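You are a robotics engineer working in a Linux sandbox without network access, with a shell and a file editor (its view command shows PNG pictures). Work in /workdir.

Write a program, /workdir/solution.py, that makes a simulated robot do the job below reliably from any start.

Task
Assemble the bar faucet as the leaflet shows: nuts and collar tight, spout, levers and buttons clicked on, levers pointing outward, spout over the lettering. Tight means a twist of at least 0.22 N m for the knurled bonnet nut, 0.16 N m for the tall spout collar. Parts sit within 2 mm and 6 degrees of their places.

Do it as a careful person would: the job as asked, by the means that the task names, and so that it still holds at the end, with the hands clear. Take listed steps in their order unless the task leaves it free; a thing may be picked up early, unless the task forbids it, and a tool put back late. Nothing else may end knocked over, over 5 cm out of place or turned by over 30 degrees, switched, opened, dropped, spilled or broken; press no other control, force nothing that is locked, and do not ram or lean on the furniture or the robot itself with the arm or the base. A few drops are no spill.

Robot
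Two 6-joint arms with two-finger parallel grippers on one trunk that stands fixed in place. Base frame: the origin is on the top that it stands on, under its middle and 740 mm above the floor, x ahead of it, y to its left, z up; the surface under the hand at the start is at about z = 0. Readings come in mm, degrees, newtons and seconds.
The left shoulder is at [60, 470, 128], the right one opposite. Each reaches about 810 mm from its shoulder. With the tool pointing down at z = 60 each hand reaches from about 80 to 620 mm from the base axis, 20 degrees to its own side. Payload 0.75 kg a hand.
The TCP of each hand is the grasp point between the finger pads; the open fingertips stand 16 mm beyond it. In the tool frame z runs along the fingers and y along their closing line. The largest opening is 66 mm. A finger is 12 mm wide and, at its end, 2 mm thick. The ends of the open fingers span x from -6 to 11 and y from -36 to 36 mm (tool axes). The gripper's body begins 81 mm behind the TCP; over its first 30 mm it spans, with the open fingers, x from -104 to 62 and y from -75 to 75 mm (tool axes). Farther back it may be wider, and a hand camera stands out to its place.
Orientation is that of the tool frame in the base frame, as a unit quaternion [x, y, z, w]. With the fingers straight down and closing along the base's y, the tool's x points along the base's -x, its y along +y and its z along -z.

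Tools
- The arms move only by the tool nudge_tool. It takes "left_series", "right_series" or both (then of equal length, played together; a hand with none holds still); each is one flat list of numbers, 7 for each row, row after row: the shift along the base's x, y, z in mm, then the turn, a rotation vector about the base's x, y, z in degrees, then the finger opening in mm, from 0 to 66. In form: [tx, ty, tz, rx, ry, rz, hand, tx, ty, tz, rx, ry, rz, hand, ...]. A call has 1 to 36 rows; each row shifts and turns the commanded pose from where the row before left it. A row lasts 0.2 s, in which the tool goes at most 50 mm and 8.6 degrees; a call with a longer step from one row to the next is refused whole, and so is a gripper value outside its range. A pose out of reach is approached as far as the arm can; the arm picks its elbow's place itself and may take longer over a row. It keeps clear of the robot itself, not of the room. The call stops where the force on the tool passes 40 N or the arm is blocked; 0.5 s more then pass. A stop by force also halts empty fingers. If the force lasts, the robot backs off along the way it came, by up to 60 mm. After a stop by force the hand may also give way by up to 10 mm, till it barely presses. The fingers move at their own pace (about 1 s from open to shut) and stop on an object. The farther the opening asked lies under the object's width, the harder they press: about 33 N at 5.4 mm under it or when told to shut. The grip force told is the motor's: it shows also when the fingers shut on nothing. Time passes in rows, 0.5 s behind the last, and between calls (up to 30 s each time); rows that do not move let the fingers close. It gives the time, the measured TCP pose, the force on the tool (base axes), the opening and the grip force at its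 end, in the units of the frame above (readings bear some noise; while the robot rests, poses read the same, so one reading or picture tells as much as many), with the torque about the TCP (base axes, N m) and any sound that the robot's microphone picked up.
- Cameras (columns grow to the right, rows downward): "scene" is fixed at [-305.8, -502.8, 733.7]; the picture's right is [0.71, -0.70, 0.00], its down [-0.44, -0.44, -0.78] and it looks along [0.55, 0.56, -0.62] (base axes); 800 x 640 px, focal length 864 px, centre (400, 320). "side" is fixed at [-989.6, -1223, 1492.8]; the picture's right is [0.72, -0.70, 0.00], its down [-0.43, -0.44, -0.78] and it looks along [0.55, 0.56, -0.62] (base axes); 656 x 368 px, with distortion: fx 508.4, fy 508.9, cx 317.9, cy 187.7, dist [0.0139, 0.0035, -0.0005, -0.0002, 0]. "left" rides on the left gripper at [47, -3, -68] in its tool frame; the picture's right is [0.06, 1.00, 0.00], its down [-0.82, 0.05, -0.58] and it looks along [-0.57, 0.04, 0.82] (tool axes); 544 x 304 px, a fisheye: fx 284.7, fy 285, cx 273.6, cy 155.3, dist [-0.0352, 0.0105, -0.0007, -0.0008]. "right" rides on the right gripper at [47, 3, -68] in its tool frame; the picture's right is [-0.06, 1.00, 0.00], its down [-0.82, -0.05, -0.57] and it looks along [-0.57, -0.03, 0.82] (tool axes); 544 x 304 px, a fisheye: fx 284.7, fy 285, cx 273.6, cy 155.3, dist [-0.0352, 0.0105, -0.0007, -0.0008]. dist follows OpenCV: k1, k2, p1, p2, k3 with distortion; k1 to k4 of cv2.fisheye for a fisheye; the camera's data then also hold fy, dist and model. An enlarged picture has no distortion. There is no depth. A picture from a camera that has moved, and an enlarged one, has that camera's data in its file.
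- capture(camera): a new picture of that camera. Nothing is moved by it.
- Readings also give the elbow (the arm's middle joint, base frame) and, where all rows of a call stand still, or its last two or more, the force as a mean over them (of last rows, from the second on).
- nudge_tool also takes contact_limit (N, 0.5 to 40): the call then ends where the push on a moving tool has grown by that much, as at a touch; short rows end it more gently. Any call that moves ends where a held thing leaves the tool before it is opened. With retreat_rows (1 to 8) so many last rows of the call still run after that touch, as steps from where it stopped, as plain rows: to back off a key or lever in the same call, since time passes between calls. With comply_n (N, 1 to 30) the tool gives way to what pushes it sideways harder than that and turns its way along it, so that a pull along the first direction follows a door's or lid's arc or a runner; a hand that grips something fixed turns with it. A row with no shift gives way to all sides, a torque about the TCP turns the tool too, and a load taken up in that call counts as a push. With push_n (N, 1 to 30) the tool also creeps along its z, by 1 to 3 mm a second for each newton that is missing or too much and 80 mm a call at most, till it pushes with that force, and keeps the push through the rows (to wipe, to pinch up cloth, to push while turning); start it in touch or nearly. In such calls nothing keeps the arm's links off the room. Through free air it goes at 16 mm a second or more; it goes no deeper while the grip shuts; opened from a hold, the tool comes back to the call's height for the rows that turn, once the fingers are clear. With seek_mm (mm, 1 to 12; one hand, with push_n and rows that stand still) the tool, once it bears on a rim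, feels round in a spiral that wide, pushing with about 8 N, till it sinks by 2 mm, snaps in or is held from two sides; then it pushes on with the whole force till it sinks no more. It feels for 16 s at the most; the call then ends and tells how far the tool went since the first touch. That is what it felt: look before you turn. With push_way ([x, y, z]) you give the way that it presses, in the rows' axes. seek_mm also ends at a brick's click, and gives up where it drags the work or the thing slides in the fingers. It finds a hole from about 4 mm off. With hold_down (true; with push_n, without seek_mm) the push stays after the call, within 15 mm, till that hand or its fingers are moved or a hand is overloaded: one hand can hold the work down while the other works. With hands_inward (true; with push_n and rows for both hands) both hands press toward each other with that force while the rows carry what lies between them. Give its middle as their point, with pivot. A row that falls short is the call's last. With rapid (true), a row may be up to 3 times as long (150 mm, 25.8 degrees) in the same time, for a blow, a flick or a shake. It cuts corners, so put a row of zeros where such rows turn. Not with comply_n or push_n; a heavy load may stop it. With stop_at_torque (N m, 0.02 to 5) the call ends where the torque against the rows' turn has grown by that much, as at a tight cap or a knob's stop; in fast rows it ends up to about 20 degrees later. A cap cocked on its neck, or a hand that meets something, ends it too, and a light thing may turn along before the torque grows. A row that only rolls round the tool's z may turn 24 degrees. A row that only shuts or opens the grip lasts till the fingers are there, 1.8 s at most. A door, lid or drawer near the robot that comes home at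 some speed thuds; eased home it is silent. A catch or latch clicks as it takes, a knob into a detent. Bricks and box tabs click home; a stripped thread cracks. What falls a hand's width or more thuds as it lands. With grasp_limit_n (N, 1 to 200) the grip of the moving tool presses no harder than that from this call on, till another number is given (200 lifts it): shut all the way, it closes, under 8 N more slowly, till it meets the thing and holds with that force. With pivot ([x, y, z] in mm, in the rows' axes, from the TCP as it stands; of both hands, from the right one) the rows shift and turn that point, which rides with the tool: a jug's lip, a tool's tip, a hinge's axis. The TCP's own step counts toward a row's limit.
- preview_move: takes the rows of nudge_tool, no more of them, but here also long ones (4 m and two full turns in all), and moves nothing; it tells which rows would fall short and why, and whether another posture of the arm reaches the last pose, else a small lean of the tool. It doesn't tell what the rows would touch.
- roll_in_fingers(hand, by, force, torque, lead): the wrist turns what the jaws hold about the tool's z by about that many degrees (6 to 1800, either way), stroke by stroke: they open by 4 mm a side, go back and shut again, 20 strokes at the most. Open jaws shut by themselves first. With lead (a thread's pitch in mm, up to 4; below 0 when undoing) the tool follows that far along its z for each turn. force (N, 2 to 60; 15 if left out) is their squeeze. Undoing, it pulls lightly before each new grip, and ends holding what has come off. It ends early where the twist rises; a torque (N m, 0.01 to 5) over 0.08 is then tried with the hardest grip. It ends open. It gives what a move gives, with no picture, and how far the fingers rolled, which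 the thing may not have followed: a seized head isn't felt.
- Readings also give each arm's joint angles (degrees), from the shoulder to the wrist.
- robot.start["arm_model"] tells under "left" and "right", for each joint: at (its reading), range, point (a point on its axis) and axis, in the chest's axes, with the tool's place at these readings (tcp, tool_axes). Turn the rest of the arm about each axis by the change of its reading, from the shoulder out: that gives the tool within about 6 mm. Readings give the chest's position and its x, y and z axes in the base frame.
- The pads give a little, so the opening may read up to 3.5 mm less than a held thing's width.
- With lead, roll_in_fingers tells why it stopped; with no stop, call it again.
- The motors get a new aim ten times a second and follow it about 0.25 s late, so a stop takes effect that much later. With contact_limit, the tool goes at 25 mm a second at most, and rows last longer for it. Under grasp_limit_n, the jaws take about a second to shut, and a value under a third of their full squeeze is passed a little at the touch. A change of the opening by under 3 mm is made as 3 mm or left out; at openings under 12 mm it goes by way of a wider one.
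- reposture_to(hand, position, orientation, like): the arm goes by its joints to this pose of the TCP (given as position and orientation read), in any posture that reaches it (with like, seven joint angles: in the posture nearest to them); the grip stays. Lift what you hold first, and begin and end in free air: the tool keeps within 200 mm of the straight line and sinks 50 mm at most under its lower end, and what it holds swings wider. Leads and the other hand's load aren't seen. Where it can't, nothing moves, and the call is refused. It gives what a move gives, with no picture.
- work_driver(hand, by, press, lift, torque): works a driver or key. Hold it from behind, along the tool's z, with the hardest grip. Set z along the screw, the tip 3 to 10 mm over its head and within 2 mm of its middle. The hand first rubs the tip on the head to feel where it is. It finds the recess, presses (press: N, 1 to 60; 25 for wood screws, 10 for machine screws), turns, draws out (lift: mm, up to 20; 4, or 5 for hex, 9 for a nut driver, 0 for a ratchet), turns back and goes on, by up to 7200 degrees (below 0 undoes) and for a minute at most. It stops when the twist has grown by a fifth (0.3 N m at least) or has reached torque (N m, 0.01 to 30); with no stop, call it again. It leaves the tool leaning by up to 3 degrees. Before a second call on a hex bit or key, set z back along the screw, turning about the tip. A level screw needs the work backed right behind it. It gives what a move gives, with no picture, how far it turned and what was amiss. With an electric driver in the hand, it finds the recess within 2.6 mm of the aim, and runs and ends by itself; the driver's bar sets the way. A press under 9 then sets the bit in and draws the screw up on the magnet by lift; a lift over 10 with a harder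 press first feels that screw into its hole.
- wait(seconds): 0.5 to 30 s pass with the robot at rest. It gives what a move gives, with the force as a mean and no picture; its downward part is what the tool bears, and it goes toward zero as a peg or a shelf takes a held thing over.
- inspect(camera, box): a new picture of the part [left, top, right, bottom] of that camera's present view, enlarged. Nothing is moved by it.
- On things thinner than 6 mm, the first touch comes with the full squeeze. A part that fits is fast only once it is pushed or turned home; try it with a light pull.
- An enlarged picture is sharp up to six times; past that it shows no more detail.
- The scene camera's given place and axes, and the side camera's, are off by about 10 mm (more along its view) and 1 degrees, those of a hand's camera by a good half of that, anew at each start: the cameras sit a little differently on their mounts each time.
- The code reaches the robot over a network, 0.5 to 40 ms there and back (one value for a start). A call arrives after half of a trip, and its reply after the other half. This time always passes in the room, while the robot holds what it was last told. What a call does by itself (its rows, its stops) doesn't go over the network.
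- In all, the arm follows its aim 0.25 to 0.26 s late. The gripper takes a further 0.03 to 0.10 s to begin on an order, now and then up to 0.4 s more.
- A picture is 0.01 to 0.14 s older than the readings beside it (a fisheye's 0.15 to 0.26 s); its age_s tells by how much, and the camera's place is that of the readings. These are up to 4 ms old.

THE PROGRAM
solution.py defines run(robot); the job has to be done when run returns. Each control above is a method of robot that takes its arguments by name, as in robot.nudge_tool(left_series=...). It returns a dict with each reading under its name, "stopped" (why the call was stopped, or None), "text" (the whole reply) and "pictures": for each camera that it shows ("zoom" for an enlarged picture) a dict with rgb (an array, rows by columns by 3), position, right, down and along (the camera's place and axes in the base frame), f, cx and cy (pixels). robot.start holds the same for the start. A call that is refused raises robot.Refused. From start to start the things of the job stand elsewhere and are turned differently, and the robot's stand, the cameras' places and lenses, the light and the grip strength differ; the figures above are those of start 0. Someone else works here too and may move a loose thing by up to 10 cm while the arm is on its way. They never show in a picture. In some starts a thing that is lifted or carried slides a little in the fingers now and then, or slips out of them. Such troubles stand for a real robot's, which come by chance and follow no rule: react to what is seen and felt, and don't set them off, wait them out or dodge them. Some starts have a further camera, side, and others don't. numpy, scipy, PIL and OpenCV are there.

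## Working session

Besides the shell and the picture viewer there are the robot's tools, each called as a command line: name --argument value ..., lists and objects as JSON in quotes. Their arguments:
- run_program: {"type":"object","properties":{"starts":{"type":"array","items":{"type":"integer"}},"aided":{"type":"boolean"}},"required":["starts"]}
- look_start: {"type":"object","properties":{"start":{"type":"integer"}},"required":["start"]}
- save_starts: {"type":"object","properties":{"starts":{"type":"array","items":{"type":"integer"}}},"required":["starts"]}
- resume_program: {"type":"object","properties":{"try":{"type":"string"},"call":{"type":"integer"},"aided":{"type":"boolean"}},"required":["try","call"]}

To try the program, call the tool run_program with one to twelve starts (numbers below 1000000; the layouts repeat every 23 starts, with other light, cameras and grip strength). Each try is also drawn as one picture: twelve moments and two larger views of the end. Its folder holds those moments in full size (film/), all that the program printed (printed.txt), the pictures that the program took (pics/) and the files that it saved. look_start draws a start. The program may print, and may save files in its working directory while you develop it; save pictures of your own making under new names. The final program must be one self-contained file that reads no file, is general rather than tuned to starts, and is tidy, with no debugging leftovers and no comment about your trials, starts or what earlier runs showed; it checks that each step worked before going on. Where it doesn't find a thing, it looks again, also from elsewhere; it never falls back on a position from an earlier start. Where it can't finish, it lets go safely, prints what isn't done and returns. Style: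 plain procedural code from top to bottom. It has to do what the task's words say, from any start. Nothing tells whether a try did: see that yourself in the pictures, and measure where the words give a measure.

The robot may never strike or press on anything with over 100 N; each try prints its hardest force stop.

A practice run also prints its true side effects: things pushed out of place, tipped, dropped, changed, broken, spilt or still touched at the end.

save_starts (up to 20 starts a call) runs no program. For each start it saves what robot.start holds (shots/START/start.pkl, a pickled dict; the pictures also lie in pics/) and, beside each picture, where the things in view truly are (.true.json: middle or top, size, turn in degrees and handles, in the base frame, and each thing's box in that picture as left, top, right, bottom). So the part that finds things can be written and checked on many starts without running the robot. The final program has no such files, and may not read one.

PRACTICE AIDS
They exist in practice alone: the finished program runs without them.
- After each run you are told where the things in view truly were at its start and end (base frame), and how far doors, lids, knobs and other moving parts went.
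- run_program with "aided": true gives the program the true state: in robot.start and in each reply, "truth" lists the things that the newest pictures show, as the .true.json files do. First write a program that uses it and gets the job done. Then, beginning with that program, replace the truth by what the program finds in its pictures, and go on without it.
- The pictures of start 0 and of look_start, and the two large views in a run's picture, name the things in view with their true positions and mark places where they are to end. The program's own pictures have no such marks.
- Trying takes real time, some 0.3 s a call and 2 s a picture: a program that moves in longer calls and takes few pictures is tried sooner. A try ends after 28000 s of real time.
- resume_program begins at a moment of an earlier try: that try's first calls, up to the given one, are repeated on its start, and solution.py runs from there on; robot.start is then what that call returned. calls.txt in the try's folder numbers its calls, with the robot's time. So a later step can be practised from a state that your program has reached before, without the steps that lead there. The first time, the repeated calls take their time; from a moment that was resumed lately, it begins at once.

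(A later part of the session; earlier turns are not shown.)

```bash
cd /workdir; ls; cat mk; ls src dev runs; wc -l src/*.py
```

```text
dev
m0.png
m1.png
m2.png
mk
pics
runs
shots
solution.py
src
start0
tr
#!/bin/bash
# ./mk [experiment file]: build solution.py with the dev harness
cd /workdir; cat src/*.py dev/harness.py $1 > solution.py; python -c "import ast;ast.parse(open('solution.py').read())"
dev:
Tb_scene1.pkl
a1.py
a2.py
a3.py
a4.py
a5.py
a6.py
a7.py
a8.py
a9.py
armx.py
b1.py
b2.py
b3.py
b4.py
b5.py
b6.py
b7.py
ba.py
c1.py
c2.py
c3.py
c4.py
c5.py
c6.py
cal.py
cal006.pkl
d1.py
d2.py
d3.py
e1.py
e2.py
e3.py
e4.py
e5.py
f1.py
f2.py
f3.py
f4.py
f5.py
f6.py
harness.py
kin.py
off.py
oldcal.pkl
pf.py
plot.py
show.py
sv.py
t1.py
vis.py
x1.py
x2.py
x3.py
x4.py
x5.py
x6.py
x7.py
x8.py
xlib.py

runs:
002_start1
003_start0
004_start0
004_start1
004_start2
004_start3
005_start0
005_start1
006_start0
006_start2
006_start3
007_start0
007_start2
008_start0
009_start0
010_start1
011_start1
012_start1
012_start5
013_start1
014_start1
015_start1
016_start0
016_start1
016_start2
016_start3
017_start0
017_start1
018_start0
019_start0
020_start0
021_start0
022_start0
023_start0
023_start23
024_start0
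025_start0
026_start0
026_start25
027_start0
027_start25
028_start0
028_start1
028_start2
028_start3
028_start4
028_start5

src:
00_head.py
10_geometry.py
20_arm.py
30_vision.py
40_models.py
45_parts.py
50_calibrate.py
60_plan.py
65_survey.py
70_handle.py
80_mount.py
90_run.py
   24 src/00_head.py
   59 src/10_geometry.py
  220 src/20_arm.py
  297 src/30_vision.py
   35 src/40_models.py
   90 src/45_parts.py
  134 src/50_calibrate.py
  127 src/60_plan.py
  274 src/65_survey.py
  219 src/70_handle.py
  280 src/80_mount.py
  106 src/90_run.py
 1865 total
```

```bash
cd /workdir; cat src/00*.py src/10*.py src/20*.py src/30*.py
```

```text
"""Assemble the bar faucet with two arms and their hand cameras.

Lengths are in millimetres. A pose is a 4 x 4 matrix in the base frame unless its name says otherwise.
"""
from itertools import product
from types import SimpleNamespace as Record

import cv2
import numpy as np
from scipy.spatial import cKDTree
from scipy.spatial.transform import Rotation

cv2.setNumThreads(1)
RANDOM = np.random.default_rng(0)
DEGREE = np.pi / 180
UP = np.array([0.0, 0.0, 1.0])
DOWN = np.diag([-1.0, 1.0, -1.0])


def need(condition, complaint):
    """Give up the step in hand unless the condition holds."""
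    if not condition:
        raise RuntimeError(complaint)


# ---------------------------------------------------------------- geometry

def turn(vector):
    return cv2.Rodrigues(np.asarray(vector, float))[0]


def turn_vector(rotation):
    return Rotation.from_matrix(rotation).as_rotvec()


def about(axis, degrees):
    return turn(np.eye(3)["xyz".index(axis)] * degrees * DEGREE)


def nearest_rotation(matrix):
    left, _, right = np.linalg.svd(matrix)
    return left @ right


def unit(vector):
    return vector / np.maximum(np.linalg.norm(vector, axis=-1, keepdims=True), 1e-9)


def pose(place=(0, 0, 0), rotation=np.eye(3)):
    result = np.eye(4)
    result[:3, :3], result[:3, 3] = rotation, place
    return result


def inverse(frame):
    return pose(-frame[:3, :3].T @ frame[:3, 3], frame[:3, :3].T)


def apply(frame, points):
    return np.asarray(points, float) @ frame[:3, :3].T + frame[:3, 3]


def raised(frame, height):
    return pose(UP * height) @ frame


def twisted(frame, twist):
    """The frame after a shift and a turn about its origin (six numbers, base axes)."""
    return pose(frame[:3, 3] + twist[:3], turn(twist[3:]) @ frame[:3, :3])


def twist_between(first, second):
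    return np.r_[second[:3, 3] - first[:3, 3], turn_vector(second[:3, :3] @ first[:3, :3].T)]


def angle_between(first, second):
    return np.arccos(np.clip(unit(first) @ unit(second), -1, 1)) / DEGREE


def spread(across, height, tilt, yaw):
    """Covariance of a twist, from its deviations in millimetres and degrees."""
    return np.diag(np.r_[across, across, height, np.array([tilt, tilt, yaw]) * DEGREE] ** 2)


# ---------------------------------------------------------------- arms

JOINTS = [0, 1, 3, 4, 5, 6]
SHOULDER, ELBOW = 1, 2
LEAST_BEND = 26 * DEGREE
FRICTION = np.radians([0.14, 1.1, 0.33, 0.0, 0.17, 0.15])
STIFFNESS = np.array([0.8, 4.3, 4.0, 0.2, 0.63, 0.2]) / DEGREE
SAG = np.radians([0, 1.15, 0.65, 0, 0, 0])
WIDE_OPEN = 66.0


def make_arm(job, side):
    start = job.robot.start
    model = start["arm_model"][side]
    chest = np.round(start["chest position"])
    arm = Record(job=job, side=side, outward=1 if side == "left" else -1, opening=WIDE_OPEN, held=None, offsets=np.zeros(6), shift=np.zeros(3),
                 lag=np.zeros(6), table=np.zeros(3),
                 zero=np.radians(model["at"])[JOINTS],
                 limits=np.radians(np.array(model["range"])[JOINTS] + [4, -4]),
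                 pivots=np.array(model["point"])[JOINTS] + chest,
                 axes=unit(np.array(model["axis"])[JOINTS]),
                 home=pose(model["tcp"] + chest, nearest_rotation(np.transpose(model["tool_axes"]))))
    arm.limits[ELBOW, 0] = LEAST_BEND
    read(arm, start)
    arm.given_mount = arm.mount = inverse(tool_pose(arm)) @ camera_pose(start["pictures"][side])
    arm.lens = make_view(arm, start["pictures"][side])
    return arm


def forward(arm, joints):
    """Tool pose, its Jacobian and the joints' pivots."""
    frame, axes, pivots = np.eye(4), [], []
    for axis, pivot, angle in zip(arm.axes, arm.pivots, joints - arm.zero):
        axes.append(frame[:3, :3] @ axis)
        pivots.append(apply(frame, pivot))
        rotation = turn(axis * angle)
        frame = frame @ pose(pivot - rotation @ pivot, rotation)
    tool, axes, pivots = frame @ arm.home, np.array(axes), np.array(pivots)
    return tool, np.hstack([np.cross(axes, tool[:3, 3] - pivots), axes]).T, pivots


def solve(arm, goal, joints):
    """Joint angles near the given ones that reach the goal, or None."""
    for _ in range(25):
        tool, jacobian, _ = forward(arm, joints)
        step = np.linalg.lstsq(jacobian, twist_between(tool, goal), rcond=None)[0]
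        size = abs(step).max()
        joints = joints + step * min(1, 0.4 / (size + 1e-9))
        if size < 1e-3:
            return joints
    return None


def joints_for(arm, goal):
    """True joint angles, elbow up and within their limits, that reach the goal, or None."""
    outward = goal[:3, 3] - arm.pivots[0]
    joints = np.radians([0, 10, 90, 0, 80, 0.0])
    joints[0] = np.arctan2(outward[1], outward[0]) * arm.axes[0, 2]
    tool, jacobian, _ = forward(arm, joints)
    joints[5] = twist_between(tool, goal)[3:] @ jacobian[3:, 5]
    joints = solve(arm, goal, joints)
    if joints is None:
        return None
    joints = (joints + np.pi) % (2 * np.pi) - np.pi
    low, high = arm.limits.T + arm.offsets
    return joints if (joints > low).all() and (joints < high).all() else None


def tool_pose(arm):
    return forward(arm, arm.joints + arm.offsets)[0]


def heading(arm):
    """The tool's yaw in degrees, as tool_rotation takes it."""
    return np.degrees(np.arctan2(*-tool_pose(arm)[1::-1, 0]))


def nearest_arm(job, place):
    return min(job.arms, key=lambda arm: np.linalg.norm((place - arm.pivots[0])[:2]))


def read(arm, reply):
    """Take the arm's joint angles, its grip and the torques on its joints from a reply."""
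    joints = np.radians(reply[arm.side + "_joint angles"])[JOINTS]
    tool, jacobian, pivots = forward(arm, joints)
    rows = np.vstack([np.eye(6) / DEGREE, jacobian[:3]])
    miss = np.r_[np.zeros(6), reply[arm.side + "_position"] + arm.shift - tool[:3, 3]]
    arm.joints = joints + np.linalg.lstsq(rows, miss, rcond=None)[0]
    arm.width = reply[arm.side + "_width"]
    arm.squeeze = reply[arm.side + "_grasp_force"]
    moments = np.cross(pivots[4] - pivots, reply[arm.side + "_ft_force"]) / 1000 + reply[arm.side + "_wrist_torque"]
    arm.torques = (jacobian[3:].T * moments).sum(1)


def call(job, control, **arguments):
    reply = getattr(job.robot, control)(**arguments)
    for arm in job.arms:
        read(arm, reply)
    job.snaps += "snap" in reply["text"] or "click" in reply["text"]
    return reply


def send(arm, rows, **options):
    """Play rows of shift and turn with the arm's present opening."""
    for first in range(0, len(rows), 36):
        series = [float(value) for row in rows[first:first + 36] for value in (*row, arm.opening)]
        reply = call(arm.job, "nudge_tool", **{arm.side + "_series": series}, **options)
        if reply["stopped"]:
            break
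    if arm.held and arm.width < KINDS[arm.held.kind].width - 6:
        lost, arm.held = arm.held, None
        need(False, f"the {lost.kind} slipped out of the fingers")
    return reply


def rows_between(arm, commands):
    """Rows that take the arm's command through a series of joint angles."""
    tools, rows = [forward(arm, joints)[0] for joints in commands], []
    for first, second in zip(tools, tools[1:]):
        step = twist_between(first, second) / np.repeat([1, DEGREE], 3)
        count = int(max(np.linalg.norm(step[:3]) / 48, np.linalg.norm(step[3:]) / 8.4)) + 1
        rows += [step / count] * count
    return rows


def command(arm):
    """The joint angles that the motors aim at, reckoned from how the joints last moved and what they bear."""
    for joint, torques, slack in ((SHOULDER, (-23.5, -2, 3.8, 25), 0.6), (ELBOW, (-22, -1.8, 1.8, 22), 0.45)):
        felt = np.interp(arm.torques[joint], torques, FRICTION[joint] * np.array([1, 1, -1, -1]) + np.radians([5, 0, 0, -5]))
        if abs(felt - arm.lag[joint]) > slack * DEGREE:
            arm.lag[joint] = felt
    return arm.joints + arm.lag - SAG


def follow(arm, path, rest=1, **options):
    """Run through a path of true joint angles, adding what each joint's friction swallows where it turns back."""
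    last, commands = arm.joints + arm.offsets, [command(arm)]
    for joints in path:
        arm.lag = np.where(abs(joints - last) > 0.02 * DEGREE, np.sign(joints - last) * FRICTION, arm.lag)
        last = joints
        commands.append(joints - arm.offsets + arm.lag - SAG)
    return send(arm, rows_between(arm, commands) + [np.zeros(6)] * rest, **options)


def bear_down(arm, force):
    """Set the motors' aims so that the fingertips press straight down with this force; none takes the load off."""
    tool, jacobian, _ = forward(arm, arm.joints + arm.offsets)
    torques = -force / 1000 * (jacobian[2] + np.cross(jacobian[3:].T, 12 * tool[:3, 2])[:, 2])
    start, arm.lag = command(arm), torques / STIFFNESS + np.clip(torques / 0.5, -1, 1) * FRICTION
    return send(arm, rows_between(arm, np.linspace(start, arm.joints + arm.lag - SAG, 5)) + [np.zeros(6)] * 2)


def roll(arm, degrees, step, **options):
    """Turn the tool about its own z, clockwise as seen from behind it."""
    count = int(abs(degrees) / step) + 1
    row = np.r_[0, 0, 0, forward(arm, command(arm))[0][:3, 2] * degrees / count]
    return send(arm, [row] * count + [np.zeros(6)] * 2, **options)


def straight_path(arm, start, end, speed=36.0):
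    """Joint angles that take the tool along a straight line, at up to so many millimetres a row."""
    here, there = (forward(arm, joints)[0][:3, 3] for joints in (start, end))
    count = int(1.4 * max(np.linalg.norm(there - here) / speed, abs(end - start).max() / (8 * DEGREE))) + 1
    path = []
    for share in (1 - np.cos(np.arange(1, count + 1) * np.pi / count)) / 2:
        blend = start + share * (end - start)
        joints = solve(arm, pose(here + share * (there - here), forward(arm, blend)[0][:3, :3]), blend)
        path.append(np.clip(blend if joints is None else joints, *(arm.limits.T + arm.offsets)))
    return path


def move(arm, goal, speed=36.0, **options):
    end = joints_for(arm, goal)
    need(end is not None, f"the {arm.side} arm cannot reach there")
    return follow(arm, straight_path(arm, arm.joints + arm.offsets, end, speed), **options)


def miss(arm, goal, tip):
    """How far a point of the tool is from where it is to be."""
    return apply(goal, tip) - apply(tool_pose(arm), tip)


def inch(arm, goal, tip, **options):
    """One short, exact step for a point of the tool; the sticky shoulder is spared where a slight lean will do."""
    joints = arm.joints + arm.offsets
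    tool, jacobian, _ = forward(arm, joints)
    jacobian[:3] += np.cross(jacobian[3:].T, tool[:3, :3] @ tip).T
    error = twist_between(tool @ pose(tip), goal @ pose(tip))
    step = np.linalg.solve(jacobian, error)
    sliding = step[SHOULDER] > 0 and arm.lag[SHOULDER] > 0.7 * DEGREE
    if not sliding and abs(step[SHOULDER]) < 1.2 * DEGREE:
        jacobian[:, SHOULDER] = 0
        weights = np.diag([1, 1, 1, 10, 10, 10.0])
        step = np.linalg.lstsq(weights @ jacobian, weights @ error, rcond=None)[0]
    count = int(np.linalg.norm(error[:3]) / 5) + 1
    return follow(arm, [joints + step * (row + 1) / count for row in range(count)], **options)


def lower(arm, goal, tip, tolerance=1.0, back=UP):
    """Come down to the goal from the given side in ever shorter steps, correcting sideways at each."""
    for _ in range(10):
        error = miss(arm, goal, tip)
        gap = -error @ back
        if gap < 1.2 and np.linalg.norm(error + gap * back) < tolerance:
            return True
        left = 0.4 * gap - 1 if gap > 5 else min(gap, 0)
        if inch(arm, pose(back * left) @ goal, tip)["stopped"]:
            break
    return False


def set_fingers(arm, opening, **options):
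    arm.opening = min(opening, WIDE_OPEN)
    return send(arm, [np.zeros(6)] * 2, **options)


def camera_pose(picture):
    return pose(picture["position"], nearest_rotation(np.transpose([picture[key] for key in ("right", "down", "along")])))


# ---------------------------------------------------------------- pictures

CELL = 2.0
CELLS = np.stack(np.mgrid[-40:660:CELL, -620:620:CELL], -1)
# Cross-sections of a finger in tool axes: z, least and greatest x, inner and outer y beyond half the opening.
FINGER = np.array([[15, -1.6, 8.6, -0.1, 1.2], [-25, -16.4, 16.4, 4, 19.5], [-36, -21, 25, 5, 21], [-62, -33, 25, 5, 21]])


def make_view(arm, picture):
    rgb = picture["rgb"]
    view = Record(arm=arm, rgb=rgb, size=np.array(rgb.shape[1::-1]), distances=None,
                  focal=np.array([picture["f"], picture.get("fy", picture["f"])]),
                  centre=np.array([picture["cx"], picture["cy"]]) - 0.5,
                  fisheye=picture["dist"] if picture.get("model") == "fisheye" else None,
                  image=np.log(cv2.GaussianBlur(rgb.astype(np.float32), (0, 0), 0.9) + 30),
                  joints=solve(arm, pose(arm.shift) @ camera_pose(picture) @ inverse(arm.given_mount), arm.joints))
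    view.tool = forward(arm, view.joints + arm.offsets)[0]
    view.pose = view.tool @ arm.mount
    view.mask = finger_mask(view, arm.width)
    return view


def look(arm, place=None, radius=None):
    """A picture from the hand's camera: all of it, or enlarged around a place."""
    robot = arm.job.robot
    if place is None:
        return make_view(arm, robot.capture(camera=arm.side)["pictures"][arm.side])
    point = apply(inverse(tool_pose(arm) @ arm.mount), place)
    half = np.clip(arm.lens.focal[0] * radius / np.linalg.norm(point), 45, arm.lens.size[1] / 2 - 1)
    middle = np.clip(to_pixels(arm.lens, point), half, arm.lens.size - half)
    box = [int(value) for value in (*(middle - half), *(middle + half))]
    return make_view(arm, robot.inspect(camera=arm.side, box=box)["pictures"]["zoom"])


def to_pixels(view, points):
    """Pixels of points given in the camera's axes."""
    if view.fisheye is None:
        return points[..., :2] / np.maximum(points[..., 2:], 1e-3) * view.focal + view.centre
    sideways = np.maximum(np.hypot(points[..., :1], points[..., 1:2]), 1e-6)
    angle = np.arctan2(sideways, points[..., 2:])
    bent = angle * np.polyval([*view.fisheye[::-1], 1], angle * angle)
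    return points[..., :2] / sideways * bent * view.focal + view.centre


def project(view, points):
    return to_pixels(view, apply(inverse(view.pose), points))


def sample(image, pixels):
    pixels = np.atleast_2d(pixels).astype(np.float32)
    grid = pixels if pixels.ndim == 3 else pixels[None]
    values = cv2.remap(image, grid, None, cv2.INTER_LINEAR, borderMode=cv2.BORDER_REPLICATE)
    return values if pixels.ndim == 3 else values[0]


def in_sight(view, pixels):
    inside = (pixels > 3).all(-1) & (pixels < view.size - 4).all(-1)
    return inside & (sample(view.mask, pixels) == 0)


def finger_mask(view, width):
    """Which pixels the fingers cover."""
    mask = np.zeros(view.size[::-1], np.uint8)
    sections = np.vstack([np.linspace(first, second, 4) for first, second in zip(FINGER, FINGER[1:])])
    for side in (-1, 1):
        rims = [[(x, side * (width / 2 + y), z) for x in np.linspace(low, high, 4) for y in (inner, outer)]
                for z, low, high, inner, outer in sections]
        for first, second in zip(rims, rims[1:]):
            cover(mask, project(view, apply(view.tool, first + second)))
    return cv2.dilate(mask, np.ones((int(view.focal[0] / 55) | 1,) * 2, np.uint8))


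def cover(mask, pixels):
    cv2.fillConvexPoly(mask, cv2.convexHull(np.clip(pixels, -2e4, 2e4).astype(np.int32)), 255)


def mask_out(view, model, frame):
    for solid in model.rods:
        cover(view.mask, project(view, surface(make_model([np.zeros((0, 6))], [rod(solid.start, solid.end, solid.radius + 2)]), frame)))


def top_view(view, height):
    """The picture laid out on the cells of a level plane, and which of them it shows."""
    pixels = project(view, np.insert(CELLS, 2, height, 2))
    return sample(view.image, pixels), in_sight(view, pixels)


def best_rectangle(feature, half, margin, yaws):
    """The level pose of the rectangle whose cells stand out most against a margin around them."""
    steps = np.arange(-(np.hypot(*half) + margin) // CELL, (np.hypot(*half) + margin) // CELL + 2) * CELL
    offsets = np.stack(np.meshgrid(steps, steps, indexing="ij"), -1)
    best = (-np.inf, None)
    for yaw in yaws:
        beyond = (abs(offsets @ about("z", yaw)[:2, :2]) - half).max(2)
        inside, around = (beyond < 0) & (beyond > -2 * margin), (beyond >= 0) & (beyond < margin)
        response = cv2.filter2D(np.float32(feature), -1, np.float32(inside / inside.sum() - around / around.sum()))
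        if response.max() > best[0]:
            best = response.max(), pose((*CELLS.reshape(-1, 2)[response.argmax()], 0), about("z", yaw))
    return best[1]


# ---------------------------------------------------------------- fitting edge models to pictures

def ring(radius, z, y=0.0, count=28, x=0.0, arc=(0, 360), y_radius=None):
    """Edge points, each with its direction, around a level circle or oval."""
    angle = np.radians(arc[0] + (np.arange(count) + 0.5) / count * (arc[1] - arc[0]))
    cos, sin, zero, wide = np.cos(angle), np.sin(angle), np.zeros(count), y_radius or radius
    return np.c_[x + radius * cos, y + wide * sin, z + zero, unit(np.c_[-radius * sin, wide * cos, zero])]


def line(start, end, count):
    start, end = np.asarray(start, float), np.asarray(end, float)
    shares = (np.arange(count)[:, None] + 0.5) / count
    return np.c_[start + shares * (end - start), np.tile(unit(end - start), (count, 1))]


def rod(start, end, radius, outlined=True):
    """A solid cylinder: it hides edges, and its outline is an edge itself."""
    start, end = np.asarray(start, float), np.asarray(end, float)
    return Record(start=start, end=end, radius=radius, outlined=outlined)


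def post(radius, low, high, y=0.0, outlined=True):
    return rod((0, y, low), (0, y, high), radius, outlined)


def make_model(edges, rods=()):
    return Record(edges=np.vstack(edges), rods=list(rods))


def placed(model, frame):
    edges = np.c_[apply(frame, model.edges[:, :3]), model.edges[:, 3:] @ frame[:3, :3].T]
    return make_model([edges], [rod(apply(frame, r.start), apply(frame, r.end), r.radius, r.outlined) for r in model.rods])


def surface(model, frame):
    """Points all over a model's edges and rods."""
    points = [model.edges[:, :3]]
    for solid in model.rods:
        span = solid.end - solid.start
        rim = ring(solid.radius, 0, count=int(6 + solid.radius))[:, :2] @ np.linalg.svd(span[None])[2][1:]
        points += [centre + rim for centre in np.linspace(solid.start, solid.end, int(np.linalg.norm(span) / 6) + 2)]
    return apply(frame, np.vstack(points))


def hidden(points, eye, rods):
    result = np.zeros(len(points), bool)
    for solid in rods:
        length = np.linalg.norm(solid.end - solid.start)
        axis, offset, sight = (solid.end - solid.start) / length, points - solid.start, eye - points
        level, climb = offset @ axis, sight @ axis + 1e-6
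        offset, sight = offset - level[:, None] * axis, sight - climb[:, None] * axis
        first, second = (0.2 - level) / climb, (length - 0.2 - level) / climb
        enter, leave = np.maximum(np.minimum(first, second), 0), np.minimum(np.maximum(first, second), 1)
        nearest = np.clip(-(offset * sight).sum(1) / ((sight * sight).sum(1) + 1e-9), enter, leave)
        result |= (leave > enter) & (((offset + nearest[:, None] * sight) ** 2).sum(1) < (solid.radius - 0.15) ** 2)
    return result


def visible_edges(view, model, frame):
    """The model's edges and outlines that face the camera, in the base frame."""
    eye = apply(inverse(frame), view.pose[:3, 3])
    edges = [model.edges]
    for solid in model.rods:
        span, toward = solid.end - solid.start, eye - solid.start
        across = toward - unit(span) * (toward @ unit(span))
        distance = np.linalg.norm(across)
        count = int(np.linalg.norm(span) / 2.5 * distance / np.linalg.norm(toward))
        if solid.outlined and count and distance > 1.3 * solid.radius:
            cos = solid.radius / distance
            sideways = np.cross(unit(span), across) * np.sqrt(1 - cos * cos)
            for rim in (cos * (cos * across + sideways), cos * (cos * across - sideways)):
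                edges.append(line(solid.start + rim, solid.end + rim, count))
    edges = np.vstack(edges)
    return placed(make_model([edges[~hidden(edges[:, :3], eye, model.rods)]]), frame).edges


def edges_in_picture(view, model, frame):
    """Visible edge points, their pixels and normals, and how far a twist of the model moves them along these."""
    edges = visible_edges(view, model, frame)
    edges = edges[in_sight(view, project(view, edges[:, :3]))]
    points = edges[:, :3]
    pixels = project(view, points)
    slopes = np.stack([(project(view, points + 0.01 * axis) - pixels) * 100 for axis in np.eye(3)], 1)
    normals = unit(np.einsum("nji,nj->ni", slopes, edges[:, 3:])[:, ::-1] * [1, -1])
    slopes = np.einsum("nji,ni->nj", slopes, normals)
    return points, pixels, normals, np.c_[slopes, np.cross(points - frame[:3, 3], slopes)]


def edge_distances(view):
    """For eight directions, each pixel's distance from an edge of that direction."""
    if view.distances is None:
        slopes = [cv2.Sobel(view.image, -1, order, 1 - order, scale=500) for order in (1, 0)]
        strongest = (slopes[0] ** 2 + slopes[1] ** 2).argmax(2)[..., None]
        across, down = (np.take_along_axis(slope, strongest, 2)[..., 0] for slope in slopes)
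        edges = (cv2.Canny(across.astype(np.int16), down.astype(np.int16), 60, 110, L2gradient=True) > 0) & (view.mask == 0)
        direction = np.arctan2(down, across) * 8 / np.pi
        view.distances = np.stack([
            cv2.distanceTransform(np.uint8(~edges | (abs((direction - index + 4) % 8 - 4) >= 1)), cv2.DIST_L2, 3)
            for index in range(8)])
    return view.distances


def closeness(view, pixels, normals, slack):
    """Mean nearness of edge points to picture edges of their direction, from 0 to 1."""
    direction = np.round(np.arctan2(normals[:, 1], normals[:, 0]) * 8 / np.pi).astype(int) % 8
    cells = np.clip(pixels + 0.5, 0, view.size - 1).astype(int)
    return (1 / (1 + (edge_distances(view)[direction, cells[..., 1], cells[..., 0]] / slack) ** 2)).mean(-1)


def scatter(covariance, count):
    return RANDOM.standard_normal((count, 6)) @ np.linalg.cholesky(covariance).T


def search(view, model, guess, covariance, keep=3):
    """The likeliest poses of a model near a guess, found by trying many and shaking the best."""
    points, _, normals, slopes = edges_in_picture(view, model, guess)
    if len(points) < 12:
        return []
    some = RANDOM.permutation(len(points))[:120]
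    camera = inverse(view.pose)
    points, normals = np.float32(points[some] - guess[:3, 3]), normals[some]
    prior, metric = np.linalg.inv(covariance), slopes.T @ slopes / len(slopes)

    def merit(twists, slack):
        rotations = np.float32(camera[:3, :3] @ Rotation.from_rotvec(twists[:, 3:]).as_matrix())
        moved = points @ rotations.transpose(0, 2, 1) + np.float32(apply(camera, guess[:3, 3] + twists[:, :3]))[:, None]
        return 100 * closeness(view, to_pixels(view, moved), normals, slack) - 0.5 * ((twists @ prior) * twists).sum(1)

    doubt = np.sqrt(np.trace(metric @ covariance))
    twists = np.vstack([np.zeros(6), scatter(1.5 * covariance, int(np.clip(30 * doubt ** 1.5, 200, 6000)))])
    slack = float(np.clip(doubt / 4, 1.5, 7))
    twists = twists[np.argsort(-merit(twists, slack))[:16]]
    for slack in np.geomspace(slack, 1.3, int(5 + slack)):
        trials = twists[:, None] + scatter(np.linalg.inv(3 * prior + 5 * metric / slack ** 2), 16 * 24).reshape(16, 24, 6)
        trials[:, 0] = twists
        merits = merit(trials.reshape(-1, 6), slack).reshape(16, 24)
        twists = trials[np.arange(16), merits.argmax(1)]
    best = []
    for twist in twists[np.argsort(-merits.max(1))]:
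        if len(best) < keep and all((twist - other) @ metric @ (twist - other) > 4 for other in best):
            best.append(twist)
    return [twisted(guess, twist) for twist in best]


def edge_peaks(view, pixels, normals, reach):
    """The three strongest picture edges along each normal: their offsets and weights."""
    steps = np.arange(-reach - 2, reach + 3)
    track = pixels[:, None] + steps[:, None] * normals[:, None]
    before, middle, after = (sample(view.image, track + shift * normals[:, None, ::-1] * [1, -1]) for shift in (-1.3, 0, 1.3))
    profile = (before + middle + after) / 3
    slope = np.linalg.norm(profile[:, 2:] - profile[:, :-2], axis=2) / 2
    crosswise = np.linalg.norm(after - before, axis=2)[:, 2:-2] / 2.6
    left, peak, right = slope[:, :-2], slope[:, 1:-1], slope[:, 2:]
    strength = np.maximum(peak - crosswise - 0.007, 0) * ((peak > left) & (peak >= right))
    offsets = steps[2:-2] + 0.5 * (left - right) / np.minimum(left - 2 * peak + right, -1e-6)
    order = np.argsort(-strength, 1)[:, :3]
    strength, offsets = np.take_along_axis(strength, order, 1), np.take_along_axis(offsets, order, 1)
    return np.where(strength > 0, offsets, 1e3), strength / (strength + 0.025)


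def refine(views, model, frame, guess, covariance):
    """Pull a model onto the edges of one or more pictures. The score is the share of its edges that were found."""
    prior = np.linalg.inv(covariance)
    for reach, slacks in ((7, (5, 3.5, 2.5, 1.8)), (3, (1.8, 1.5, 1.5))):
        found = []
        for view in views:
            _, pixels, normals, slopes = edges_in_picture(view, model, frame)
            if len(pixels):
                found.append((slopes, *edge_peaks(view, pixels, normals, reach)))
        if sum(len(item[0]) for item in found) < 12:
            return None
        slopes, offsets, weights = (np.vstack(item) for item in zip(*found))
        strayed, twist = twist_between(guess, frame), np.zeros(6)
        for slack in slacks:
            gaps = offsets - (slopes @ twist)[:, None]
            pulls = weights / (1 + (gaps / slack) ** 2) ** 2
            score = pulls.max(1).mean()
            pulls = pulls ** 2 / (pulls.sum(1, keepdims=True) + 1e-9) * 2 / slack ** 2
            information = (slopes.T * pulls.sum(1)) @ slopes
            twist += np.linalg.solve(information + prior, (pulls * gaps).sum(1) @ slopes - prior @ (twist + strayed))
        frame = twisted(frame, twist)
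    strayed += twist
    return Record(pose=frame, score=score, count=len(slopes), information=information,
                  merit=100 * score - 0.5 * strayed @ prior @ strayed)


def fit(views, model, guess, covariance, tries=1, good=0.75):
    """The best pose of a model near a guess, or None; the search starts anew from elsewhere till it is good."""
    best = None
    for twist in np.vstack([np.zeros(6), scatter(1.5 * covariance, tries - 1)]):
        fits = [refine(views, model, frame, guess, covariance) for frame in search(views[-1], model, twisted(guess, twist), covariance)]
        best = max(filter(None, [best, *fits]), key=lambda found: found.merit, default=None)
        if best and best.score > good:
            break
    return best
```

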